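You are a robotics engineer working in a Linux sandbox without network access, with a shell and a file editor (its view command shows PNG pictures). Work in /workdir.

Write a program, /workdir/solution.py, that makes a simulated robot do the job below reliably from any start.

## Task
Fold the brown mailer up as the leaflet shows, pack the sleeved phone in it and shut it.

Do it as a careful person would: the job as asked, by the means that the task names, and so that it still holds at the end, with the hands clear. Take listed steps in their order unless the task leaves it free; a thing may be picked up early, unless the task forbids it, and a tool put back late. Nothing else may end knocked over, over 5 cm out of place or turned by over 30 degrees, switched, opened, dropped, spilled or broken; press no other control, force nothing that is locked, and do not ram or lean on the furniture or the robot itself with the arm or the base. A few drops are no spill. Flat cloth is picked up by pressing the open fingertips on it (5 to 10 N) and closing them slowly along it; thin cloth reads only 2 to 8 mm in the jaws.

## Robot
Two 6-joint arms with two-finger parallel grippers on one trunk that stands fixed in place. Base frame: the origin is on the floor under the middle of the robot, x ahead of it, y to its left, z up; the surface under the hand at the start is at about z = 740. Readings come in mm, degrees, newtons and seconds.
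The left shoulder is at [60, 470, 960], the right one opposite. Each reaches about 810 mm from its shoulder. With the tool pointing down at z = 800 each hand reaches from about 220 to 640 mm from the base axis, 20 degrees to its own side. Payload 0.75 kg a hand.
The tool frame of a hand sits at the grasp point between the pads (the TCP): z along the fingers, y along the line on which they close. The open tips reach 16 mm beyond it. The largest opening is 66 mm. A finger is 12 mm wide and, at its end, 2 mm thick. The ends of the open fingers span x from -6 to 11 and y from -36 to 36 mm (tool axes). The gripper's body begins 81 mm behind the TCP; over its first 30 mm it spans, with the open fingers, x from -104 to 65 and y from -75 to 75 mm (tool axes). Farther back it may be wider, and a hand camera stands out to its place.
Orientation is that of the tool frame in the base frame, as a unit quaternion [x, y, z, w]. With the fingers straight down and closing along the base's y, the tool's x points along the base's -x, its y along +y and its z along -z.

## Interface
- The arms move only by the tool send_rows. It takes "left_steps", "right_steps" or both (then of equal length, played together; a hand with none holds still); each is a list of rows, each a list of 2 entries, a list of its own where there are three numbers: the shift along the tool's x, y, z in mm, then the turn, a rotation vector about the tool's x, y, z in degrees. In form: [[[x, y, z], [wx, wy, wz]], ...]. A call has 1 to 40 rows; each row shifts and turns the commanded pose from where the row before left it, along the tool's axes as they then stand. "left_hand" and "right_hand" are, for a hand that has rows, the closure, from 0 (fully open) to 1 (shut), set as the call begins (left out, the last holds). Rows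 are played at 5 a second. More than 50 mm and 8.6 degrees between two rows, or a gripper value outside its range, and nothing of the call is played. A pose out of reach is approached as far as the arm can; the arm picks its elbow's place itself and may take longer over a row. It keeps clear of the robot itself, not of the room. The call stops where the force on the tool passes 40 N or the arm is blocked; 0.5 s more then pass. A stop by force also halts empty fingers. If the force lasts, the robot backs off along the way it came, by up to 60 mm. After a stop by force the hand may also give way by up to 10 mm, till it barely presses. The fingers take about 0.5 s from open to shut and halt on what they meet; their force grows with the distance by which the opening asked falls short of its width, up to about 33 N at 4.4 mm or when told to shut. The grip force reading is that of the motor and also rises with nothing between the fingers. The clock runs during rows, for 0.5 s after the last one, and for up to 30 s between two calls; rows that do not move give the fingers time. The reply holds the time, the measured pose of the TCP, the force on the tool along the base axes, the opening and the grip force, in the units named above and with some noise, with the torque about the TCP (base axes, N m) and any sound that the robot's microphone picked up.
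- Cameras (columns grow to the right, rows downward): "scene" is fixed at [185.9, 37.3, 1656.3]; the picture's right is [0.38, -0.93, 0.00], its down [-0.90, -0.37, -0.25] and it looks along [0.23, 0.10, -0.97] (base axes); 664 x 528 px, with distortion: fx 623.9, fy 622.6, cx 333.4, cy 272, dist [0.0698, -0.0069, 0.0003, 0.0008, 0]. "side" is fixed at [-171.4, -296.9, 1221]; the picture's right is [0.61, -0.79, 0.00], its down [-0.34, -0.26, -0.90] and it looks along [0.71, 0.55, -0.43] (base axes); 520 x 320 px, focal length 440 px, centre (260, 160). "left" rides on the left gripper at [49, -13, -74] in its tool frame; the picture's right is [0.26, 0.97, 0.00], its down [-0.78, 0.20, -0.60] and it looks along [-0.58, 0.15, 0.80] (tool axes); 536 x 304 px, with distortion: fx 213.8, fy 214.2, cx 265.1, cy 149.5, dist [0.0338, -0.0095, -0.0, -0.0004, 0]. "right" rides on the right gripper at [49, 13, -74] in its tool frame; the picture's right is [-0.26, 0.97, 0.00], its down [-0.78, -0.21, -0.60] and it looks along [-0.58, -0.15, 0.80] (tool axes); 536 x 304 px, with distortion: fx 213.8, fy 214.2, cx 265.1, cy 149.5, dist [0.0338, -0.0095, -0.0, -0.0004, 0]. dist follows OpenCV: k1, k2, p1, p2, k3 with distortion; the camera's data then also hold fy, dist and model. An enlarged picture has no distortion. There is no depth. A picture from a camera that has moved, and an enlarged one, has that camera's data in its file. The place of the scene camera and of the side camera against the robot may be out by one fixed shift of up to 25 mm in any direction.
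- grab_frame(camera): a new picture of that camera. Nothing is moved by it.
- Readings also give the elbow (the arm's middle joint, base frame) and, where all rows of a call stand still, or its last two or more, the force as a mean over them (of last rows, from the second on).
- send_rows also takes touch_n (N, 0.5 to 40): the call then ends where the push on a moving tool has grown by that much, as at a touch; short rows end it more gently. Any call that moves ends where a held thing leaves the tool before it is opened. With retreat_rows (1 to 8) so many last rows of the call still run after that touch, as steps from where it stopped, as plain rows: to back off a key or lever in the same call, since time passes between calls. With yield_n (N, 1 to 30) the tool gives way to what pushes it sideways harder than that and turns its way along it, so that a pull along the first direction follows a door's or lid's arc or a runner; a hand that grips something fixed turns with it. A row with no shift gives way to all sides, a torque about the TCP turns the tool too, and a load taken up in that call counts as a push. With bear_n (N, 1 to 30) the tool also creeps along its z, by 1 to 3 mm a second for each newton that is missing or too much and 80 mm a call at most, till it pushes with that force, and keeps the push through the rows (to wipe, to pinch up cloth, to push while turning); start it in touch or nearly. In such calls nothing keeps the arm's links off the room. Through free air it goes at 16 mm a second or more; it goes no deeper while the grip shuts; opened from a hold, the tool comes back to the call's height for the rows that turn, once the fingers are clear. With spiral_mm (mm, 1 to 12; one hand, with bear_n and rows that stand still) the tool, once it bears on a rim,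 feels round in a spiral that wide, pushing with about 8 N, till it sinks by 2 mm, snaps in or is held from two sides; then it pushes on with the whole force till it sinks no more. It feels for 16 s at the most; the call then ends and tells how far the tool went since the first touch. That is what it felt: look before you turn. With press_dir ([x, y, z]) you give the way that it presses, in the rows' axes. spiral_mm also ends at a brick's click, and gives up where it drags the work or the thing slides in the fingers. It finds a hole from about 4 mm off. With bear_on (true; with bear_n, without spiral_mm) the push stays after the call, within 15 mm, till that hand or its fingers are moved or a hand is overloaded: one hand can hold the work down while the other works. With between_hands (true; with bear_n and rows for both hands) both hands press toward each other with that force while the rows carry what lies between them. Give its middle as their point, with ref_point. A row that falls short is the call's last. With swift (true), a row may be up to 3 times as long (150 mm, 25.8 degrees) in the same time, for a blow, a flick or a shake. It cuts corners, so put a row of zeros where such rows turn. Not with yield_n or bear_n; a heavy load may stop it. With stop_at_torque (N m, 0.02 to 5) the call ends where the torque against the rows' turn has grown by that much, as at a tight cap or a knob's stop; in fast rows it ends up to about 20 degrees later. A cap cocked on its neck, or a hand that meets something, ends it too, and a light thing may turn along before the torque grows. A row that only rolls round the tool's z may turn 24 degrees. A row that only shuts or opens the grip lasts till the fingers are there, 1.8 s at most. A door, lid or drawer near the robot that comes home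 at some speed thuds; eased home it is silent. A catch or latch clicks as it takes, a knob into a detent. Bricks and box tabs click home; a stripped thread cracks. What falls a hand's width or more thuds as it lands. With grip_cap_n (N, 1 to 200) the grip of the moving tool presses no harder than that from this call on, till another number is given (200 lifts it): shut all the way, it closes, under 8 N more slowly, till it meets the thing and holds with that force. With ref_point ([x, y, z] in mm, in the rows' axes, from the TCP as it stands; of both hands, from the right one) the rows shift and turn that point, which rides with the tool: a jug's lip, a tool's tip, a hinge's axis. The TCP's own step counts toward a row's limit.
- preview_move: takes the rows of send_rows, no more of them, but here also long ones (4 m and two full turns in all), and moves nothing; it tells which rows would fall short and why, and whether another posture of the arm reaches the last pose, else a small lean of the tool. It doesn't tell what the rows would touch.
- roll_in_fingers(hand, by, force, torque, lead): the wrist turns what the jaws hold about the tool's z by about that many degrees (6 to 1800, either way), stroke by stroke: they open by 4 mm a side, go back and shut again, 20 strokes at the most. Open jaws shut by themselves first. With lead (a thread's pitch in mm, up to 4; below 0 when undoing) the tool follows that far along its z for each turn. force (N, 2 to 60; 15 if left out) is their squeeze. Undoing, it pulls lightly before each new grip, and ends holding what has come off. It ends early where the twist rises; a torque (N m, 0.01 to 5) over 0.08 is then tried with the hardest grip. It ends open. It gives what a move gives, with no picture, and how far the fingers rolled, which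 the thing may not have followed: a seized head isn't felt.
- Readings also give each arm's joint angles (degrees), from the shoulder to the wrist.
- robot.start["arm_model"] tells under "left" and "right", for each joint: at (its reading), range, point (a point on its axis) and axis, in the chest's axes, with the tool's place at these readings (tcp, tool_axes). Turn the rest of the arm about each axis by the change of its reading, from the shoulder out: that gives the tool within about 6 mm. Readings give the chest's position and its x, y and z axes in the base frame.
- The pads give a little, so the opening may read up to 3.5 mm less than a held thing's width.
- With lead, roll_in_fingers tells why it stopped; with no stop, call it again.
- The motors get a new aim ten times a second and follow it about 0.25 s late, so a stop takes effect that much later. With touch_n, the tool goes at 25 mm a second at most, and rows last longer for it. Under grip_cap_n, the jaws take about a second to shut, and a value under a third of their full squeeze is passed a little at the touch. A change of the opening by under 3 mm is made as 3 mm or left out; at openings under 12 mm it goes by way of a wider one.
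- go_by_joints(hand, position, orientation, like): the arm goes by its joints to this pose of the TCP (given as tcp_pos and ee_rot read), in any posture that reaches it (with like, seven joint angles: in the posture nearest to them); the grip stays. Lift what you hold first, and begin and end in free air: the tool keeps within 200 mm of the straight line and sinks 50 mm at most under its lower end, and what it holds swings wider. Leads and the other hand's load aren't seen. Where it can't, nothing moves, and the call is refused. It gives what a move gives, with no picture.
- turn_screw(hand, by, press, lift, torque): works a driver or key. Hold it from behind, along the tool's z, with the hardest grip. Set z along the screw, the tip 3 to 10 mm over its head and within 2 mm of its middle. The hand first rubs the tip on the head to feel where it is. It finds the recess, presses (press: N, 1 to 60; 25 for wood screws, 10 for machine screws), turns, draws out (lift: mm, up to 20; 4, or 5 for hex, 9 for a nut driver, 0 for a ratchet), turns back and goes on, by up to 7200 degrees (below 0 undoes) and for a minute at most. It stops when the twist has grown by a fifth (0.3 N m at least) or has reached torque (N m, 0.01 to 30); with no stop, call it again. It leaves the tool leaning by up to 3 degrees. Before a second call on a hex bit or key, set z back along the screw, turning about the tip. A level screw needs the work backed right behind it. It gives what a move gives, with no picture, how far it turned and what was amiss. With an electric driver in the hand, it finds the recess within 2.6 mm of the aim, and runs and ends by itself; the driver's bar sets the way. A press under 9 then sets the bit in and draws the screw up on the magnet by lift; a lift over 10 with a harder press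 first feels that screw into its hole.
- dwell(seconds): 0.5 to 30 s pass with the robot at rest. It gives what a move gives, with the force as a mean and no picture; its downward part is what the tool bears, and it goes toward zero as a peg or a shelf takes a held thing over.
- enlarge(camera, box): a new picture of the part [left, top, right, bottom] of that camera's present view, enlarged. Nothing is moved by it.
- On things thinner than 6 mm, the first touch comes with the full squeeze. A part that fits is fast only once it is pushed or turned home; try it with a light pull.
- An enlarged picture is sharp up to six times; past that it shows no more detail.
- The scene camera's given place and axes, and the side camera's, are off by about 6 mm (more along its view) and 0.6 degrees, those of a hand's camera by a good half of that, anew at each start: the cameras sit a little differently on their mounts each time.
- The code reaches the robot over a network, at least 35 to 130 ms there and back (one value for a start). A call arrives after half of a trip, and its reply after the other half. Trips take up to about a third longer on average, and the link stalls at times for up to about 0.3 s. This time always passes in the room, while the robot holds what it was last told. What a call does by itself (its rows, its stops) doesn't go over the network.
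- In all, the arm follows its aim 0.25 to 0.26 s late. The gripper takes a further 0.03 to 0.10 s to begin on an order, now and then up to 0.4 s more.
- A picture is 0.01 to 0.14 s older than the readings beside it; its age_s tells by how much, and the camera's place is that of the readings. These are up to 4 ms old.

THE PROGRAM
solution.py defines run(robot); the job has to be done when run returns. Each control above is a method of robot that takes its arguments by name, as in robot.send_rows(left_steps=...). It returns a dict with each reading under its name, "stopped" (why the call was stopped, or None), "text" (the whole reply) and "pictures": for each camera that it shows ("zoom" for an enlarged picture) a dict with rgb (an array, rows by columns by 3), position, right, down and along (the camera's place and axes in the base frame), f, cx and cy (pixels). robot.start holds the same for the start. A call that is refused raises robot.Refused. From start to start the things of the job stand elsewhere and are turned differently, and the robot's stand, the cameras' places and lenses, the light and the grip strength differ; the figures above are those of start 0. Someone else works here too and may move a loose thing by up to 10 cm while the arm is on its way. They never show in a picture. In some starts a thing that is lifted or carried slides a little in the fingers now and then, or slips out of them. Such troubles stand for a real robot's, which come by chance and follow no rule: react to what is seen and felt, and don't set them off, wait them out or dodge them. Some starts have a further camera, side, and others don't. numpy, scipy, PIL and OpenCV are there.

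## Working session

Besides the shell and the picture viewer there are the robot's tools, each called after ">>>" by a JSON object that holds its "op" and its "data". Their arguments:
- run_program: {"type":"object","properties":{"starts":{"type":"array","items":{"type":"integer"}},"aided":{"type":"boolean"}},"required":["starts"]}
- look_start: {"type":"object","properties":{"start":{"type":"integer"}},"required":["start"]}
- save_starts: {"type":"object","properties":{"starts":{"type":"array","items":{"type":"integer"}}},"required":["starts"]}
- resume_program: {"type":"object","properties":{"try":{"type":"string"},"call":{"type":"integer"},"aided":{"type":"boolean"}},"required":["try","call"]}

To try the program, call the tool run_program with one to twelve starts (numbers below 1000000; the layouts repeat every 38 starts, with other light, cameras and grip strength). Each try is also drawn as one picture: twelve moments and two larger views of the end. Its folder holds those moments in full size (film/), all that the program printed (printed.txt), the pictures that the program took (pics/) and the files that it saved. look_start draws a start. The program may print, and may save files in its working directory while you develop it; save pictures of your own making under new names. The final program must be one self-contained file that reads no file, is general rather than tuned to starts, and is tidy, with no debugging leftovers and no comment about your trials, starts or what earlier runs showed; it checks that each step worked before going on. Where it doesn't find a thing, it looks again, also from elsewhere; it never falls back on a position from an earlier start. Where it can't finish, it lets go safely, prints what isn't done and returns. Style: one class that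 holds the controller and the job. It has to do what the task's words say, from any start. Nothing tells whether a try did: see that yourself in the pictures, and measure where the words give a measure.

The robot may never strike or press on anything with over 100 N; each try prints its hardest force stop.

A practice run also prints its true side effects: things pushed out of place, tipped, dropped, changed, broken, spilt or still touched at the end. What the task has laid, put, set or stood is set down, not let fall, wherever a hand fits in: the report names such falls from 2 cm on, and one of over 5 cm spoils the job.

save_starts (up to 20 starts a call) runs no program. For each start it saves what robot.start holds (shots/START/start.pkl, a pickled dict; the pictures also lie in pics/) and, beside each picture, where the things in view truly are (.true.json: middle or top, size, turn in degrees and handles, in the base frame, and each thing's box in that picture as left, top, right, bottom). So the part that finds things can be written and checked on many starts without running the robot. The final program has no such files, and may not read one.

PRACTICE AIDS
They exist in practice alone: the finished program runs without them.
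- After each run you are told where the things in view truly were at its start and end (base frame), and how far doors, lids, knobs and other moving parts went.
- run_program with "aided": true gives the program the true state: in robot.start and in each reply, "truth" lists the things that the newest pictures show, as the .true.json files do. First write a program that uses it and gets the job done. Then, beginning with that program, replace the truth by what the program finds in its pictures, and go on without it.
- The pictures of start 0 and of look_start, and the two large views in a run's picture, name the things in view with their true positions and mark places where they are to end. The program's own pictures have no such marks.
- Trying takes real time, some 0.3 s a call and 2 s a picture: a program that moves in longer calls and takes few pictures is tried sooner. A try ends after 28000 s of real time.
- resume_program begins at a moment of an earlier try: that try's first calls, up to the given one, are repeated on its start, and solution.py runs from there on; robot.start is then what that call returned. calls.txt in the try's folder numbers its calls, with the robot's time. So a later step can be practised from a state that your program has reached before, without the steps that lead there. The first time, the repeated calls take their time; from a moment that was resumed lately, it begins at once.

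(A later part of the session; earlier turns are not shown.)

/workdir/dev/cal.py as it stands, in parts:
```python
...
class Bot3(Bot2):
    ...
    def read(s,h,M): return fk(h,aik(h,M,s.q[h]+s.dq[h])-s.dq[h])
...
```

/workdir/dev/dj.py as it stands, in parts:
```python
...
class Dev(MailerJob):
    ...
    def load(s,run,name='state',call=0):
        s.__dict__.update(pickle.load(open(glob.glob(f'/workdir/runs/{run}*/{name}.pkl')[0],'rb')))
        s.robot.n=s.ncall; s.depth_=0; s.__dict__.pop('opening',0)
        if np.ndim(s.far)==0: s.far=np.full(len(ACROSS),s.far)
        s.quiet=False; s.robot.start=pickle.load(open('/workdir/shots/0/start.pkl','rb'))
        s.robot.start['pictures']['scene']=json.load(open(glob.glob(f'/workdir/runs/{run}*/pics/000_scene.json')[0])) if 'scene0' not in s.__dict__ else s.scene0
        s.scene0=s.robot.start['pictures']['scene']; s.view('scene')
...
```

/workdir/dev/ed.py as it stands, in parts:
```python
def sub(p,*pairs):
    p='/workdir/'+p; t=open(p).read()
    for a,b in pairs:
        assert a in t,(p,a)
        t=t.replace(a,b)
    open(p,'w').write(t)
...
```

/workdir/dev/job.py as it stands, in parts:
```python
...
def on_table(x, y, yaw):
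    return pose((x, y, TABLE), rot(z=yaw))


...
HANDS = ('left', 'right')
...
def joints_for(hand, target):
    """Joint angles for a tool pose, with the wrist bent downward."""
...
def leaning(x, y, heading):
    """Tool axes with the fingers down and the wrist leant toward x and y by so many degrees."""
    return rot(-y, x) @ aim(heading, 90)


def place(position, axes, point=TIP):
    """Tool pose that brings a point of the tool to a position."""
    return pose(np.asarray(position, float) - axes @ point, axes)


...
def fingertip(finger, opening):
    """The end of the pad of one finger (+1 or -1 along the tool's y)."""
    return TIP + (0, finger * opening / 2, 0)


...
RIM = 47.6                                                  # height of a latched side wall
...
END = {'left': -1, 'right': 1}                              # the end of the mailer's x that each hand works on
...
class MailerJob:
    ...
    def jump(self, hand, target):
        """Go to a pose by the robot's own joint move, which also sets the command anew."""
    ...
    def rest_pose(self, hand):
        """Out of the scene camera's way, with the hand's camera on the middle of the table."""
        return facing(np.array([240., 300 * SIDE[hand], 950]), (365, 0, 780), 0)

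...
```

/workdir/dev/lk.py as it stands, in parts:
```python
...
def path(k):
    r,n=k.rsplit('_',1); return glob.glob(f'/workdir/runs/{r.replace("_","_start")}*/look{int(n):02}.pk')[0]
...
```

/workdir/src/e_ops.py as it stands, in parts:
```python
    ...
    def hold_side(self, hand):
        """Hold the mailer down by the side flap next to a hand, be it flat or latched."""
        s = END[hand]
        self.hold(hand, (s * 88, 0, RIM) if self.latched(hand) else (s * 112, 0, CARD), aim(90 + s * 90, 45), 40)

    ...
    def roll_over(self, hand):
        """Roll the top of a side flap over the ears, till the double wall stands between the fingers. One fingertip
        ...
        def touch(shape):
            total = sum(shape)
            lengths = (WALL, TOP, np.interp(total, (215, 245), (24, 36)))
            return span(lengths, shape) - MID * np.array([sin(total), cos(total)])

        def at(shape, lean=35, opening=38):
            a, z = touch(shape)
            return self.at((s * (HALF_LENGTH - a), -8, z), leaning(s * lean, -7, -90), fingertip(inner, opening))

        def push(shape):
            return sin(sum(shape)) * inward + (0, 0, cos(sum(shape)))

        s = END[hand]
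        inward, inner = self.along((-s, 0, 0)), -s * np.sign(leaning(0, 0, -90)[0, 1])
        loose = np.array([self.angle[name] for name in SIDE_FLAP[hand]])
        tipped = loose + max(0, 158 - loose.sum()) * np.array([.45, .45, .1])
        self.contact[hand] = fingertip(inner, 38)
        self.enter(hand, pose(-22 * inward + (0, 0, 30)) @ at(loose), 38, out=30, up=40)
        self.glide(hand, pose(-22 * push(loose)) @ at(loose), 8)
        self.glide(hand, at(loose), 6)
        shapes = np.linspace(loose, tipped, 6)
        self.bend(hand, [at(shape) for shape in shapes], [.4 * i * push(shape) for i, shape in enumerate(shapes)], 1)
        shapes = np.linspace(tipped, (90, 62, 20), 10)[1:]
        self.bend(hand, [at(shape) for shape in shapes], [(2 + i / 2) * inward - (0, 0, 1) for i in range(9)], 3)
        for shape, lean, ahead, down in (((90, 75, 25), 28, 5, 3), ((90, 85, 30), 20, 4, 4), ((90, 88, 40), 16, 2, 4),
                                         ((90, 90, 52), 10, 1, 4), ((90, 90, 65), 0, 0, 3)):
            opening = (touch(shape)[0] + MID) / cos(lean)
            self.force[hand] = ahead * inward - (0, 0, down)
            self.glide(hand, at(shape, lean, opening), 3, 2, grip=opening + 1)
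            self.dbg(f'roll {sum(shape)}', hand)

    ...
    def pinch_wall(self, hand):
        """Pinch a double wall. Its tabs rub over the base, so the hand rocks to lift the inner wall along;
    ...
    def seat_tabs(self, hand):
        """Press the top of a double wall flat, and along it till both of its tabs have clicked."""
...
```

```bash
cd /workdir; cat > dev/holds.py <<'EOF'
import sys,glob,re
for d in sorted(sum([glob.glob('/workdir/runs/'+a+'*') for a in sys.argv[1:]],[])):
    try: L=open(d+'/out.txt').read().split('\n')
    except: continue
    last=None; o=[]; heard=False
    for l in L:
        if l.startswith('HEARD'): heard=True
        m=re.match(r'LOOK\d+ \S+ \[\s*(\S+)\s+(\S+)\] (\S+)',l)
        if m:
            p=[float(x) for x in m.groups()]
            if heard and last and ('outer' in l): o.append(f"{'L' if 'Louter' in l else 'R'} {p[0]-last[0]:3.0f} {p[1]-last[1]:3.0f} {p[2]-last[2]:4.1f}")
            heard=False; last=p
    if o: print(d[-12:],' | '.join(o))
EOF
python3 dev/holds.py 131_ 12 11 | tail -60; cat src/f_lid.py
```

```text
122_start296 R   0  -2 -0.3 | L  -2  -2  0.0
131_start314 R   1  -2  0.1

    # ------------------------------------------------------------ packing and shutting

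    def pack(self, hand):
        """Take the phone by its long sides, carry it in from the side and lay it in the mailer."""
        def at(x, y, z):
            return self.at((x, y, z), leaning(0, -13, 90 + s * 90))

        s = END[hand]
        grip = place(apply(self.phone, (0, 0, 14)), aim(s * ((s * yaw_of(self.phone) + 90) % 180), 90))
        self.contact[hand] = TIP
        self.enter(hand, above(grip, 40), OPEN, out=0, up=60)
        self.creep(hand, grip, 5, 1, NO_FORCE, 3, touch_n=20)
        self.stay(hand, 7, grip=0, grip_cap_n=20)
        self.dbg('gripped', hand)
        if not 49 < self.opening(hand) < 62:
            raise Trouble('the fingers missed the phone')
        self.force[hand] = np.array([0, 0, 2.])
        try:
            for stop in (above(grip, 28), at(s * 190, -22, 44), at(s * 190, -22, 77), at(0, -19, 77), at(0, -17, 56)):
                self.glide(hand, stop, 16, 5, loaded=True)
                self.dbg('carried', hand)
                if self.opening(hand) < 45:
                    raise Trouble('the phone slipped out of the fingers')
            self.creep(hand, at(0, 2, 20), 4, 1, self.force[hand], 3, loaded=True)
        except Trouble:
            if self.opening(hand) > 45:                     # set the phone down on what is under it
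                self.shift(hand, (0, 0, TABLE + 12 - apply(self.where(hand), TIP)[2]), 4, loaded=True, touch_n=12)
            raise
        self.dbg('down', hand)
        self.stay(hand, 3, (0, 0, -3), loaded=True)
        self.dbg('set', hand)
        self.stay(hand, 4, NO_FORCE, grip=OPEN, grip_cap_n=FULL_SQUEEZE)
        self.dbg('open', hand)
        self.glide(hand, at(0, 0, 36), 5)
        self.glide(hand, at(0, -22, 66), 8)
        self.gate[hand] = at(s * 200, -30, 100)
        self.leave(hand)

    def clamp_lid(self, hand):
        """Hold the upright lid by its top and bear down on it, so that the mailer cannot turn."""
        s, lid = END[hand], self.frame('lid')
        target = lid @ place((-s * 8, 200, MID), rot(-90) @ leaning(s * 35, 0, 90 + s * 90))
        self.contact[hand] = TIP
        self.enter(hand, target @ pose((0, 0, -60)), 40, out=60, up=30)
        self.glide(hand, target, 10)
        self.stay(hand, 5, grip=0)
        self.bear(hand, (0, 0, -14))

    def unclamp(self, hand):
        self.stay(hand, 3, NO_FORCE)
        self.stay(hand, 4, grip=40)
        self.back_off(hand, 60, 15)
        self.leave(hand)

    def fold_wing(self, hand):
        """Push a wing of the upright lid in from the side."""
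        def axes(angle):
            return leaning(s * 52, np.interp(angle, (0, 90, 160), (12, 0, -12)), -90)

        s = END[hand]
        self.push_round(hand, f'{hand} wing', (s * 109, 168, 0), axes, 158, 4)

    def bend_tuck(self, hand, last):
        """Pinch the end of the tuck flap and turn it about its crease while the lid stands upright."""
        def at(angle):
            return self.frame('tuck', tuck=angle) @ place((s * 57, 224, MID), aim(-90 - s * 68, 0, -s * 90))

        s, first = END[hand], self.angle['tuck']
        self.contact[hand] = TIP
        self.enter(hand, at(first) @ pose((0, 0, -50)), 44, out=60, up=30)
        self.glide(hand, at(first), 10)
        self.stay(hand, 5, grip=0)
        self.dbg('pinched', hand)
        if self.opening(hand) < .8:
            raise Trouble('the fingers missed the tuck flap')
        self.force[hand] = np.array([0, 0, -4.])
        self.follow(hand, [at(a) for a in steps(first, last, 4)])
        self.wait(12)
        self.dbg('held', hand)
        self.follow(hand, [at(a) for a in steps(last, .6 * last, 5)])
        self.stay(hand, 4, NO_FORCE, grip=16)
        self.back_off(hand, 50, 12)
        self.dbg('off', hand)
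        self.set_gate(hand, 60, 40)
        self.leave(hand)

    def lower_lid(self, hand):
        """Bring the lid well down, with its corner between the fingertips. The other
        hand, which holds the mailer, makes way before the lid's wing reaches it."""
        def at(lid):
            axes = self.along(leaning(s * 16, np.interp(lid, (30, 64), (0, -6)), heading))
            return place(apply(self.frame('tuck', lid=lid), (0, TUCK_CREASE + 11, 2)), axes, self.contact[hand])

        def push(lid):
            return self.along((0, -np.interp(lid, (10, 35), (2.5, 0)), -np.interp(lid, (10, 45), (5, 3))))

        def lead(start, end, calls):
            angles = steps(start, end, 3)
            self.bend(hand, [at(a) for a in angles], [push(a) for a in angles], calls)

        s, first, opening = END[hand], self.angle['lid'], 18
        heading = 90 + s * 90
        self.contact[hand] = fingertip(-np.sign(aim(heading, 90)[1, 1]), opening)
        self.enter(hand, above(at(first), 30), opening, out=60, up=20)
        self.glide(hand, above(at(first), -1), 4)
        self.stay(hand, 4, (0, 0, -5))
        self.dbg('bend', hand)
        lead(first, 40, 3)
        self.leave(OTHER[hand], 10)
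        lead(40, 64, 2)
        self.wait(10)
        self.dbg('held', hand)
        self.force[hand] = NO_FORCE
        self.follow(hand, [at(a) for a in steps(64, 32, 4)])
        self.shift(hand, (0, 0, 25))
        self.leave(hand)

    def hold_hinge(self, hand):
        """Bear on the lowered lid next to its hinge."""
        s, lid = END[hand], self.angle['lid']
        spot = (s * 34, LID_CREASE + np.interp(lid, (40, 53), (8, 4.5)), 0)
        position = apply(inv(self.box) @ self.frame('lid', lid=max(48, lid)), spot)
        self.hold(hand, position, leaning(s * 47, 0, 90 + s * 90), 0, 5)
        self.stay(hand, 4, self.along((0, -4, -16)))
        self.dbg('backed', hand)

    def tuck_in(self, hand):
        """Straddle the corner of the lid: one finger pushes the tuck flap in, the other the lid down.
        The other hand, which bears on the hinge, goes once the lid is shut."""
        def at(name, y, z, lid, tuck=0):
            axes = self.along(leaning(s * 10, -np.interp(lid, (64, 76, 90), (14, 23, 25)), heading))
            return place(apply(self.frame(name, lid=lid, tuck=tuck), (0, y, z)), axes, self.contact[hand])

        def lead(*stages):
            """Tool poses and forces that take the lid and the tuck flap through pairs of angles."""
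            shapes = [start + (end - start) * t for start, end in zip(np.array(stages), np.array(stages[1:]))
                      for t in steps(0, 1, 1 / (abs(end - start) / (3, 5)).max())]
            return ([at('tuck', TUCK_CREASE + 25, -.5, a, b) for a, b in shapes],
                    [max(0, b - tuck) * .13 * self.frame('tuck', lid=a, tuck=b)[:3, 2] - (0, 0, 2 * (a > 60))
                     for a, b in shapes])

        s, lid, tuck, opening = END[hand], self.angle['lid'], self.angle['tuck'], 40
        if lid > LID_CAUGHT:
            raise Trouble('the lid is too low for its flap to swing in')
        heading = 90 + s * 90
        front = -np.sign(aim(heading, 90)[1, 1])
        self.contact[hand] = fingertip(front, opening)
        poses, forces = lead((lid, tuck - 25), (lid, tuck), (max(lid, 54), tuck + 8))
        self.enter(hand, above(poses[0], 25), opening, out=60, up=30)
        self.glide(hand, poses[0], 8)
        self.bend(hand, poses, forces, 2)
        self.bend(hand, *lead((max(lid, 54), tuck + 8), (max(lid, 59), 90), (63, 107), (72, 105), (76, 100)), 6)
        self.contact[hand] = fingertip(-front, opening)
        poses = [at('lid', y, 0, 76) for y in (171, 175, 179, 183)] + [at('lid', 183, 0, a) for a in steps(76, 92, 2)]
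        self.bend(hand, poses, [(0, 0, -3)] * len(poses), 3)
        self.bear(hand, (0, 0, -10))
        self.dbg('pressed', hand)
        self.leave(OTHER[hand], up=20)
        self.wait(10)
        self.dbg('shut', hand)
        self.leave(hand, up=40)
```

```bash
cd /workdir; cat > dev/holds.py <<'EOF'
import sys,pickle,glob,numpy as np
from scipy.spatial.transform import Rotation as Ro
def tip(r,h):
    R=Ro.from_quat(r[h+'_ee_rot']).as_matrix(); return np.array(r[h+'_tcp_pos'])+R@[9.5,0,16]
for d in sorted(sum([glob.glob('/workdir/runs/'+a+'*') for a in sys.argv[1:]],[])):
    try: f=open(d+'/rec.pk','rb')
    except: continue
    pickle.load(f); C=[]
    try:
        while 1:
            n,k,r=pickle.load(f); r.pop('pictures',0); C.append((n,k,r))
    except EOFError: pass
    for i,(n,k,r) in enumerate(C):
        if abs(k.get('left_hand',9)-(1-48/66))<1e-6:
            S=[c[2] for c in C[i-3:i+14] if 'right_tcp_pos' in c[2]]
            t0=tip(S[2],'right')
            print(d[-12:],i,' | '.join(f"{(tip(S[k],'right')-t0)[1]:4.1f},{(tip(S[k],'right')-t0)[2]:4.1f}" for k in (0,1,3,6,9,13)),'Fz',[round(S[k]['left_ft_force'][2]) for k in (8,9,10,11,12)])
EOF
time python3 dev/holds.py 131_ 121_ 112_ 108_
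```

```text
108_start153 518 -2.0, 5.2 | -0.6,-0.1 | -0.1,-0.1 | -0.0,-0.1 | -0.0,-0.1 |  0.1,-0.1 Fz [1, 2, 1, 0, 1]
108_start153 767 -0.7, 2.1 | -0.4, 0.1 |  0.2,-0.1 |  0.1,-0.2 |  0.3,-0.3 |  0.4,-0.3 Fz [4, 6, 4, 4, 5]
108_start161 506 -1.4, 6.4 | -0.1, 0.5 | -0.2,-0.3 |  0.0,-0.3 |  0.0,-0.3 |  0.1,-0.3 Fz [1, 2, 2, 2, 1]
108_start161 755 -0.6, 3.3 | -0.3, 0.2 |  0.2,-0.1 |  0.7,-0.3 |  0.9,-0.4 |  0.6,-0.6 Fz [5, 10, 9, 15, 20]
108_start163 511 -2.0, 5.5 | -0.9, 0.4 | -0.0,-0.0 |  0.1,-0.1 |  0.1,-0.1 |  0.1,-0.0 Fz [2, 2, 2, 2, 1]
108_start163 756 -2.3, 7.3 | -0.8, 0.7 |  0.1,-0.1 |  0.3,-0.1 |  0.4,-0.2 |  0.5,-0.2 Fz [3, 5, 3, 4, 3]
108_start223 507 -0.7, 6.6 | -0.1, 0.7 |  0.1, 0.0 |  0.2,-0.0 |  0.2,-0.0 |  0.4, 0.1 Fz [1, 1, 1, 1, 1]
108_start223 752 -1.6, 8.5 | -0.0, 1.6 |  0.2, 0.0 |  0.3, 0.0 |  0.3,-0.1 |  0.4,-0.1 Fz [4, 9, 5, 3, 3]
112_start230 435 -1.2, 5.3 | -0.7, 0.6 |  0.1, 0.0 |  0.2,-0.1 |  0.3,-0.1 |  0.5,-0.0 Fz [2, 1, 2, 2, 1]
112_start230 681 -1.4, 2.1 | -0.7, 0.3 |  0.2,-0.1 |  0.2,-0.1 |  0.3,-0.2 |  0.7,-0.2 Fz [6, 9, 10, 1, 3]
112_start231 506 -2.5, 4.6 | -0.7, 0.3 | -0.0,-0.0 |  0.1,-0.0 |  0.2,-0.0 |  0.3,-0.0 Fz [3, 0, 2, 1, 1]
112_start231 753 -0.2, 1.4 | -0.1, 0.0 |  0.9,-0.2 |  1.0,-0.2 |  1.0,-0.3 |  1.2,-0.3 Fz [5, 5, 3, 5, 4]
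112_start232 459 -0.7, 6.7 | -0.4, 0.5 | -0.0,-0.0 |  0.0, 0.0 | -0.0,-0.0 |  0.1, 0.2 Fz [2, 2, 1, 1, 2]
112_start232 704  0.0, 0.2 | -0.1, 0.1 |  0.3,-0.0 |  0.8,-0.0 |  1.0,-0.0 |  1.5,-0.4 Fz [3, 4, 4, 5, 5]
112_start233 506 -1.4, 5.0 | -0.2, 0.5 | -0.1,-0.0 |  0.2,-0.0 |  0.2,-0.0 |  0.3,-0.1 Fz [1, 2, 2, 2, 1]
112_start233 780 -1.0, 1.7 | -0.7, 0.2 |  0.2,-0.0 |  0.3,-0.1 |  0.4,-0.1 |  0.5,-0.2 Fz [2, 3, 3, 4, 3]
112_start234 484 -2.1, 2.8 | -0.8, 0.2 |  0.0, 0.0 | -0.0,-0.1 |  0.1,-0.1 |  0.1,-0.1 Fz [2, 2, 2, 2, 2]
112_start234 752 -0.8, 8.0 |  0.5, 3.3 |  0.2,-0.1 |  0.4,-0.1 |  1.0,-0.5 |  1.0,-0.5 Fz [8, 14, 10, 14, 3]
112_start235 461 -2.9, 3.8 | -0.4, 0.4 | -0.1,-0.1 |  0.1,-0.1 |  0.1,-0.1 |  0.3,-0.1 Fz [3, 1, 2, 1, 2]
112_start235 707 -1.6, 2.1 | -0.8, 0.5 |  0.1, 0.0 |  0.2,-0.1 |  0.4,-0.2 |  0.3, 0.0 Fz [4, 7, 6, 2, 5]
112_start238 488 -1.2, 5.8 | -0.3, 0.3 | -0.0,-0.1 | -0.1, 0.3 |  0.0, 0.3 |  0.2, 0.4 Fz [0, 1, 2, 2, 2]
112_start238 734 -1.7, 2.2 | -1.2, 0.0 |  0.3,-0.0 |  0.4,-0.1 |  0.3,-0.1 |  0.4,-0.2 Fz [3, 4, 4, 6, 5]
131_start305 467 -1.3, 6.1 | -0.2, 0.3 |  0.1,-0.0 |  0.2, 0.0 |  0.4, 0.2 |  0.5, 0.2 Fz [2, 2, 2, 1, 1]
131_start305 771 -1.0, 1.9 | -0.4, 0.0 |  0.3, 0.0 |  0.5,-0.1 |  0.6,-0.2 |  0.7,-0.5 Fz [5, 11, 8, 0, 4]
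131_start306 437 -1.1, 7.0 | -0.2, 0.4 |  0.0,-0.0 |  0.1,-0.0 |  0.6, 0.1 |  0.7, 0.2 Fz [2, 2, 2, 1, 1]
131_start306 695 -1.0, 2.4 | -0.7, 0.3 |  0.5, 0.0 |  0.8,-0.1 |  0.8,-0.2 |  1.2,-0.3 Fz [4, 10, 9, 2, 3]
131_start307 511 -1.2, 5.5 | -0.2, 0.4 |  0.1,-0.1 |  0.2,-0.1 |  0.3,-0.0 |  0.5, 0.1 Fz [1, 2, 2, 2, 2]
131_start307 769 -1.5, 2.3 | -0.4, 0.1 |  0.1,-0.1 |  0.2,-0.1 |  0.2,-0.2 |  0.4,-0.2 Fz [3, 9, 3, 3, 2]
131_start308 462 -1.7, 5.8 | -0.2, 0.5 |  0.1,-0.0 |  0.2,-0.0 |  0.6, 0.2 |  0.7, 0.2 Fz [1, 1, 2, 2, 1]
131_start308 709 -1.4, 0.5 | -1.2, 0.3 | -0.1, 0.0 | -0.1,-0.1 | -0.2,-0.1 |  0.1,-0.4 Fz [5, 9, 9, 0, 4]
131_start309 490 -0.7, 6.5 | -0.3, 0.5 |  0.0, 0.0 | -0.0,-0.0 |  0.1,-0.0 |  0.1, 0.0 Fz [2, 1, 2, 1, 2]
131_start309 749 -0.9, 1.6 | -0.4, 0.1 | -0.1, 0.0 | -0.1,-0.1 | -0.1,-0.1 | -0.1,-0.2 Fz [7, 8, 7, 13, 1]
131_start310 509 -1.7, 4.3 | -0.4, 0.4 | -0.0,-0.0 |  0.1,-0.0 |  0.1,-0.0 |  0.2, 0.1 Fz [2, 2, 2, 2, 2]
131_start310 766 -1.3, 7.4 | -0.0, 0.8 |  0.2, 0.0 |  0.3,-0.0 |  0.3,-0.1 |  1.1,-0.3 Fz [7, 12, 1, 7, 4]
131_start311 487 -1.3, 4.9 | -0.4, 0.5 | -0.0,-0.0 |  0.1,-0.1 |  0.2,-0.1 |  0.6, 0.1 Fz [3, 1, 1, 1, 1]
131_start311 745 -0.3, 6.9 |  0.1, 0.5 |  0.0,-0.0 |  0.2,-0.0 |  0.1,-0.2 |  0.2,-0.2 Fz [4, 10, 4, 4, 3]
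131_start312 508 -1.4, 5.2 | -0.1, 0.2 |  0.2, 0.0 |  0.3, 0.0 |  0.3, 0.0 |  0.4,-0.1 Fz [2, 1, 3, 2, 1]
131_start312 767 -1.2, 0.1 | -1.0, 0.1 |  0.1,-0.0 |  0.1,-0.1 |  0.1,-0.1 |  0.2,-0.2 Fz [6, 12, 10, 1, 5]
131_start313 486 -0.9, 7.1 | -0.3, 0.4 |  0.1,-0.1 |  0.2,-0.1 |  0.2,-0.2 |  0.4,-0.2 Fz [3, 2, 2, 1, 2]
131_start313 801 -1.5, 9.3 | -0.9, 2.8 | -0.0,-0.0 | -0.0,-0.0 |  0.2,-0.1 |  0.2,-0.1 Fz [6, 9, 5, 4, 4]
131_start314 513 -1.3, 5.6 | -0.2, 0.5 | -0.0,-0.0 |  0.1,-0.0 |  0.1,-0.0 |  0.2,-0.0 Fz [1, 1, 2, 2, 2]
131_start314 774 -2.0, 6.0 | -0.4, 0.4 |  0.3, 0.0 | -1.6,-5.1 | -1.7,-5.3 | -2.0,-5.5 Fz [6, 16, 13, 17, 26]
131_start314 882 -0.0, 3.6 | -0.4, 0.0 |  0.1,-0.1 |  0.1,-0.1 |  0.0,-0.3 |  0.5,-0.1 Fz [15, 22, 15, 19, 29]
131_start314 1023 -0.7, 3.2 | -0.5, 0.0 |  0.5, 0.0 |  0.7,-0.1 |  0.8,-0.1 | -129.5,107.2 Fz [-3, 0, 0, 1, 0]
131_start314 1091 -1.4, 3.4 | -1.1, 0.3 |  0.3,-0.1 |  0.5,-0.1 |  0.0,-0.3 |  0.1,-0.4 Fz [3, 10, 9, 3, 4]
131_start314 1218 -0.8, 3.6 | -0.4, 0.3 |  0.2,-0.0 |  0.4,-0.1 |  0.5,-0.1 | -130.0,107.4 Fz [-4, 1, 2, 1, 1]
131_start314 1284 -2.2, 6.1 | -0.2, 0.5 |  0.1,-0.0 | -1.5,-5.5 | -1.4,-5.6 | -131.3,102.6 Fz [-4, 1, -1, -1, 0]
131_start314 1351  0.9, 6.5 |  0.1, 0.1 |  0.3,-0.1 |  0.4,-0.1 |  0.4,-0.1 |  0.5,-0.1 Fz [1, 5, 3, 3, 4]
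131_start334 465 -1.1, 5.9 | -0.2, 0.5 |  0.1,-0.0 |  0.2, 0.0 |  0.3, 0.0 |  0.6, 0.0 Fz [2, 2, 1, 2, 0]
131_start334 753 -0.4, 2.4 | -0.9, 0.1 |  0.3, 0.0 |  0.2, 0.0 |  0.3,-0.1 |  0.2,-0.1 Fz [4, 8, 7, 2, 3]
131_start340 485 -1.8, 3.8 | -0.4, 0.1 | -0.0,-0.1 |  0.1,-0.1 |  0.1,-0.1 |  0.1,-0.0 Fz [2, 3, 3, 1, 2]
131_start340 744 -0.8, 1.0 | -0.5, 0.2 | -0.0,-0.0 |  0.1,-0.0 |  0.2,-0.0 |  0.9,-0.1 Fz [6, 10, 9, 14, 2]
real	0m4.933s
user	0m2.026s
sys	0m2.296s
```

```bash
cd /workdir/dev; cat > /tmp/q.py <<'EOF'
import sys; sys.path.insert(0,'/workdir/dev')
from dj import *
for hand,y0 in (('left',0),('left',-20),('left',20),('right',40),('right',20),('right',60)):
  s=END[hand]; inner=-s*np.sign(leaning(0,0,-90)[0,1])
  for x0 in (330,350,370):
    box=on_table(x0,y0,-90)
    for b in (-7,):
        print(hand,x0,y0,b,[joints_for(hand,box@place((s*63,-8,55),leaning(s*l,b,-90),fingertip(inner,38)))[3:].round().astype(int).tolist() for l in (40,35,30,25,20,10,0)])
EOF
python3 /tmp/q.py
```

```text
left 330 0 -7 [[100, 21, 133], [80, 17, 154], [53, 17, -178], [30, 19, -155], [15, 25, -139], [-1, 37, -123], [-8, 51, -116]]
left 350 0 -7 [[94, 22, 138], [74, 19, 159], [50, 19, -177], [30, 22, -156], [16, 26, -142], [0, 39, -126], [-7, 52, -119]]
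left 370 0 -7 [[87, 23, 143], [69, 21, 162], [48, 21, -176], [30, 24, -158], [16, 28, -144], [1, 40, -128], [-7, 53, -121]]
left 330 -20 -7 [[98, 20, 138], [74, 16, 162], [47, 17, -171], [26, 21, -149], [13, 26, -135], [-1, 39, -121], [-8, 53, -115]]
left 350 -20 -7 [[91, 21, 143], [69, 18, 165], [45, 19, -170], [26, 23, -151], [14, 28, -138], [0, 41, -124], [-7, 55, -118]]
left 370 -20 -7 [[85, 22, 148], [65, 20, 168], [43, 21, -170], [26, 25, -153], [14, 30, -140], [0, 42, -127], [-7, 56, -120]]
left 330 20 -7 [[102, 23, 129], [84, 18, 148], [59, 17, 174], [34, 19, -161], [17, 23, -143], [0, 35, -125], [-8, 49, -117]]
left 350 20 -7 [[96, 23, 134], [78, 20, 153], [55, 19, 176], [34, 21, -162], [18, 25, -146], [1, 37, -128], [-8, 50, -120]]
left 370 20 -7 [[89, 25, 139], [72, 21, 156], [52, 21, 178], [33, 23, -163], [19, 27, -148], [2, 38, -131], [-7, 51, -122]]
right 330 40 -7 [[94, 18, 143], [68, 16, 170], [41, 17, -163], [22, 22, -144], [11, 28, -132], [-1, 42, -120], [-7, 56, -115]]
right 350 40 -7 [[87, 20, 149], [64, 18, 173], [40, 20, -164], [23, 24, -146], [12, 30, -135], [-1, 43, -122], [-7, 57, -117]]
right 370 40 -7 [[81, 21, 153], [60, 20, 175], [39, 22, -164], [23, 26, -148], [13, 32, -137], [0, 45, -125], [-7, 59, -119]]
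right 330 20 -7 [[98, 20, 138], [74, 16, 162], [47, 17, -171], [26, 21, -149], [13, 26, -135], [-1, 39, -121], [-8, 53, -115]]
right 350 20 -7 [[91, 21, 143], [69, 18, 165], [45, 19, -170], [26, 23, -151], [14, 28, -138], [0, 41, -124], [-7, 55, -118]]
right 370 20 -7 [[85, 22, 148], [65, 20, 168], [43, 21, -170], [26, 25, -153], [14, 30, -140], [0, 42, -127], [-7, 56, -120]]
right 330 60 -7 [[89, 17, 150], [61, 16, 178], [36, 18, -156], [19, 23, -139], [9, 30, -129], [-2, 44, -118], [-7, 59, -114]]
right 350 60 -7 [[82, 19, 155], [58, 18, -180], [35, 21, -157], [20, 25, -142], [10, 32, -132], [-1, 45, -121], [-7, 60, -116]]
right 370 60 -7 [[77, 20, 160], [54, 20, -178], [35, 23, -158], [21, 27, -144], [11, 33, -134], [0, 47, -123], [-7, 62, -118]]
```

```bash
cd /workdir/dev; cat > /tmp/e2.py <<'EOF'
from ed import *
sub('src/e_ops.py',
 ("(s * 88, 0, RIM) if","(s * 90.5, 0, RIM) if"),
 ("np.interp(total, (215, 245), (24, 36))","np.interp(total, (215, 245), (27, 36))"),
 ("def at(shape, lean=35, opening=38):","def at(shape, lean=24, opening=37):"),
 ("fingertip(inner, 38)","fingertip(inner, 37)"),
 ("@ at(loose), 38, out=30","@ at(loose), 37, out=30"),
 ("(90, 62, 20), 10)","(90, 67, 21), 10)"),
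 ("(((90, 75, 25), 28, 5, 3), ((90, 85, 30), 20, 4, 4), ((90, 88, 40), 16, 2, 4),\n                                         ((90, 90, 52), 10, 1, 4), ((90, 90, 65), 0, 0, 3)):",
  "(((90, 85, 30), 20, 4, 4), ((90, 88, 40), 16, 2, 4),\n                                         ((90, 90, 52), 10, 1, 4), ((90, 90, 65), 0, 0, 3)):"))
EOF
PYTHONPATH=. python3 /tmp/e2.py; cat > ../solution.py <<'EOF'
import sys; sys.path.insert(0,'/workdir/dev')
from dj import *
class D(Dev):
    def dbg(s,tag,hand=None,cams=None):
        super().dbg(tag,hand,['scene',hand] if hand else None)
def run(robot):
    j=D(robot); j.load('131_start314','l23'); j.eps=.8
    for h in HANDS: j.jump(h,j.rest_pose(h))
    j.dbg('start')
    j.hold_side('right'); j.dbg('held','right')
    j.clicks=0
    try:
        j.roll_over('left'); j.pinch_wall('left'); j.seat_tabs('left')
    except Trouble as t: print(t)
    j.dbg('end','right')
EOF
```

```text
(no output)
```

>>> {"op": "resume_program", "data": {"try": "131_start314", "call": 768, "aided": true}}

```text
start 314: the program ran to its end; ended at 1643 s after 81 calls; force stops 0; side effects: rb tray was pushed out of place; return box right roll is still touched; picture: runs/135_start314/film.png
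truly, at the start (base frame, mm): brown mailer middle [381.0, 214.0, 741.0], turned 151.0 degrees; sleeved phone middle [416.0, -163.0, 756.0], turned -21.0 degrees; brown mailer inside top [379.0, 210.0, 743.0], turned 151.0 degrees; brown mailer tuck flap middle [273.0, 19.0, 741.0], turned to -0.0 degrees (shut 90.0, open 0.0); brown mailer lid middle [307.0, 82.0, 741.0], turned to -0.0 degrees (shut 90.0, open 0.0); brown mailer left lid wing middle [392.0, 32.0, 741.0], turned to 0.0 degrees (shut 90.0, open 0.0); brown mailer front wall middle [418.0, 281.0, 741.0], turned to 0.0 degrees (shut 90.0, open 0.0); brown mailer right front ear middle [319.0, 335.0, 741.0], turned to -0.0 degrees (shut 90.0, open 0.0); brown mailer right lid wing middle [221.0, 127.0, 741.0], turned to 0.0 degrees (shut 90.0, open 0.0); blue parts tray middle [416.0, -163.0, 745.0], turned -21.0 degrees; brown mailer right outer wall middle [280.0, 270.0, 741.0], turned to 0.0 degrees (shut 90.0, open 0.0); brown mailer right wall top middle [257.0, 283.0, 741.0], turned to 0.0 degrees (shut 90.0, open 0.0); brown mailer back wall middle [344.0, 147.0, 741.0], turned to -0.0 degrees (shut 90.0, open 0.0); brown mailer right inner wall middle [235.0, 295.0, 741.0], turned to 0.0 degrees (shut 90.0, open 0.0); brown mailer left back ear middle [443.0, 93.0, 741.0], turned to 0.0 degrees (shut 90.0, open 0.0); brown mailer left front ear middle [516.0, 225.0, 741.0], turned to -0.0 degrees (shut 90.0, open 0.0)
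truly, at the end (base frame, mm): brown mailer middle [354.0, -6.0, 742.0], turned -91.0 degrees; sleeved phone middle [401.0, -337.0, 756.0], turned -21.0 degrees; brown mailer inside top [358.0, -6.0, 743.0], turned -91.0 degrees; brown mailer right wall top middle [353.0, -96.0, 786.0], turned to 95.0 degrees (shut 90.0, open 0.0); brown mailer right outer wall middle [353.0, -99.0, 764.0], turned to 89.4 degrees (shut 90.0, open 0.0); brown mailer right inner wall middle [353.0, -92.0, 764.0], turned to 84.6 degrees (shut 90.0, open 0.0); brown mailer right back ear middle [384.0, -96.0, 763.0], turned to 89.4 degrees (shut 90.0, open 0.0); brown mailer right front ear middle [322.0, -95.0, 763.0], turned to 89.4 degrees (shut 90.0, open 0.0); brown mailer right lid wing middle [408.0, -104.0, 841.0], turned to 0.1 degrees (shut 90.0, open 0.0); brown mailer lid middle [408.0, -6.0, 839.0], turned to 0.1 degrees (shut 90.0, open 0.0); brown mailer back wall middle [408.0, -6.0, 764.0], turned to 89.4 degrees (shut 90.0, open 0.0); brown mailer front wall middle [299.0, -5.0, 764.0], turned to 89.5 degrees (shut 90.0, open 0.0); brown mailer tuck flap middle [404.0, -6.0, 910.0], turned to 16.3 degrees (shut 90.0, open 0.0); brown mailer left inner wall middle [354.0, 81.0, 764.0], turned to 84.8 degrees (shut 90.0, open 0.0); brown mailer left wall top middle [354.0, 85.0, 786.0], turned to 94.3 degrees (shut 90.0, open 0.0); brown mailer left back ear middle [385.0, 84.0, 763.0], turned to 89.4 degrees (shut 90.0, open 0.0)
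truly, parts that move: brown mailer tuck flap turns from 90 (shut) to 0 (open) degrees: -0 at the start, -0 to 16.3 on the way, 16.3 at the end; brown mailer lid turns from 90 (shut) to 0 (open) degrees: -0 at the start, -0 to 0.1 on the way, 0.1 at the end; brown mailer left lid wing turns from 90 (shut) to 0 (open) degrees: 0 at the start, 0 to 0.2 on the way, 0.2 at the end; brown mailer front wall turns from 90 (shut) to 0 (open) degrees: 0 at the start, 0 to 89.5 on the way, 89.5 at the end; brown mailer right front ear turns from 90 (shut) to 0 (open) degrees: -0 at the start, -0 to 89.4 on the way, 89.4 at the end; brown mailer right lid wing turns from 90 (shut) to 0 (open) degrees: 0 at the start, 0 to 0.1 on the way, 0.1 at the end; brown mailer right outer wall turns from 90 (shut) to 0 (open) degrees: 0 at the start, 0 to 89.4 on the way, 89.4 at the end; brown mailer right wall top turns from 90 (shut) to 0 (open) degrees: 0 at the start, 0 to 95 on the way, 95 at the end
.  -3.1  1.8] oF [-0.1  0.4 16.8] {'Ltop': 69.2, 'Louter': 85.3} [353.0, -4.0, 741.0] -90.0 0
bend pt [-60.   -7.   52.8] err [ 2.1 -0.3  1.9] w 37.6 g 1.3 F [-11.8  -4.2   5.5] oF [-1.4 -0.5 16.1] {'Linner': 15.6, 'Louter': 90.6, 'Lbe': 90.0} [354.0, -4.0, 741.0] -91.0 0
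roll 205 pt [-61.4 -10.   35.1] err [ 0.1 -1.9 -1.6] w 34.8 g 1.9 F [-8.9 -3.2  4.9] oF [-0.8  0.  16.9] {'Ltop': 95.8, 'Linner': 21.1} [354.0, -4.0, 741.0] -90.0 0
roll 218 pt [-62.5  -9.8  30. ] err [ 0.7 -1.8 -0.7] w 33.0 g 0.3 F [-5.3 -4.3  3.7] oF [-1.6  0.1 17.5] {'Ltop': 99.0, 'Linner': 27.7} [354.0, -4.0, 741.0] -90.0 0
roll 232 pt [-64.7  -9.9  22. ] err [ 0.4 -1.9 -0. ] w 30.3 g 0.6 F [-5.9 -4.1  4.3] oF [-0.8  0.  16.7] {'Linner': 41.5} [354.0, -4.0, 741.0] -90.0 0
roll 245 pt [-69.8  -9.3  14. ] err [ 0.2 -1.3 -0.4] w 24.3 g 1.2 F [-6.2 -4.3  3.7] oF [-1.7 -0.4 16.3] {'Linner': 55.7} [354.0, -5.0, 741.0] -90.0 0
leant pt [-83.8  -9.3  15.6] err [ 5.7 -1.3  1.6] w 23.1 g 7.1 F [-2.2 -3.9  1.5] oF [-0.9  0.1 17.2] {'Linner': 59.9, 'Louter': 88.6, 'Ltop': 98.1} [354.0, -5.0, 742.0] -90.0 0
pinched pt [-86.2  -8.8  14.8] err [ 3.3 -0.8  0.8] w 17.9 g 10.6 F [-4.2 -3.1  1.7] oF [-0.6 -0.1 16.7] {'Linner': 95.0, 'Louter': 89.5, 'Ltop': 74.4} [354.0, -5.0, 741.0] -91.0 0
rocked pt [-88.9  -8.4  14.3] err [ 0.4 -0.4 -1.7] w 9.4 g 17.1 F [ 9.2  5.6 -6. ] oF [-0.8 -0.3 15.7] {'Linner': 108.2, 'Ltop': 72.0} [354.0, -5.0, 742.0] -91.0 0
HEARD click, click
back pt [-89.4  -8.6  15.1] err [ 0.5 -0.6  0.1] w 8.7 g 15.1 F [-7.3 -4.4  1.7] oF [-1.  -0.5 17.2] {'Linner': 100.5, 'Louter': 90.5, 'Ltop': 80.0} [354.0, -5.0, 742.0] -91.0 0
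pulled pt [-89.3  -8.7  13.1] err [ 0.6 -0.7 -1.9] w 8.8 g 14.2 F [ 2.4  1.5 15.5] oF [-0.8  0.1 17. ] {} [354.0, -5.0, 741.0] -91.0 0
pulled pt [-89.5  -9.8   9.1] err [ 0.4 -1.8 -5.9] w 9.0 g 10.5 F [ 1.7  0.3 10.6] oF [-0.9 -0.8 16.1] {'Rtop': 94.9} [354.0, -5.0, 741.0] -91.0 0
opened pt [-90.1 -10.2   5.9] err [-0.6 -0.4 -3.2] w 26.0 g 0.1 F [-6.5 -2.9  0.9] oF [-0.9 -0.8 16.8] {'Louter': 89.4, 'Linner': 98.7} [354.0, -5.0, 742.0] -91.0 0
pressed pt [-86.   -5.1  48.4] err [ 0.2 -0.2 -1.1] w 0.0 g 25.6 F [ 8.5  5.9 20.6] oF [-1.4  1.4 16.5] {'Ltop': 94.0, 'Linner': 85.1} [354.0, -5.0, 741.0] -91.0 0
seated pt [-85.5  -5.4  66.3] err [ 0.8 -0.4 -1.2] w 0.0 g 25.6 F [-1.7 -0.2 -3.2] oF [-0.3 -0.2 17.4] {} [354.0, -5.0, 742.0] -91.0 0
end pt [89.2  0.8 45.8] err [-1.1  0.6 -0.6] w 39.9 g 0.0 F [-1.3 -0.5 17.3] oF [ 1.3 -1.7  1.8] {} [354.0, -6.0, 742.0] -91.0 0
```

```bash
cd /workdir/runs; ls -d 12* | tr '\n' ' '; for d in 12[1-9]* 130*; do for f in out.txt printed.txt; do [ -f $d/$f ] && grep -q -i "sprung\|did not close\|latch.*once more" $d/$f && { echo "== $d $f"; grep -i "outer\|sprung\|did not close\|latch\|raise the" $d/$f | cut -c1-170 | head -30; }; done; done 2>/dev/null | head -120
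```

```text
121_start295 121_start296 121_start297 121_start298 121_start299 121_start300 121_start301 121_start302 121_start303 121_start304 122_start296 123_start296 124_start296 125_start296 126_start296 127_start296 128_start296 129_start296 
```

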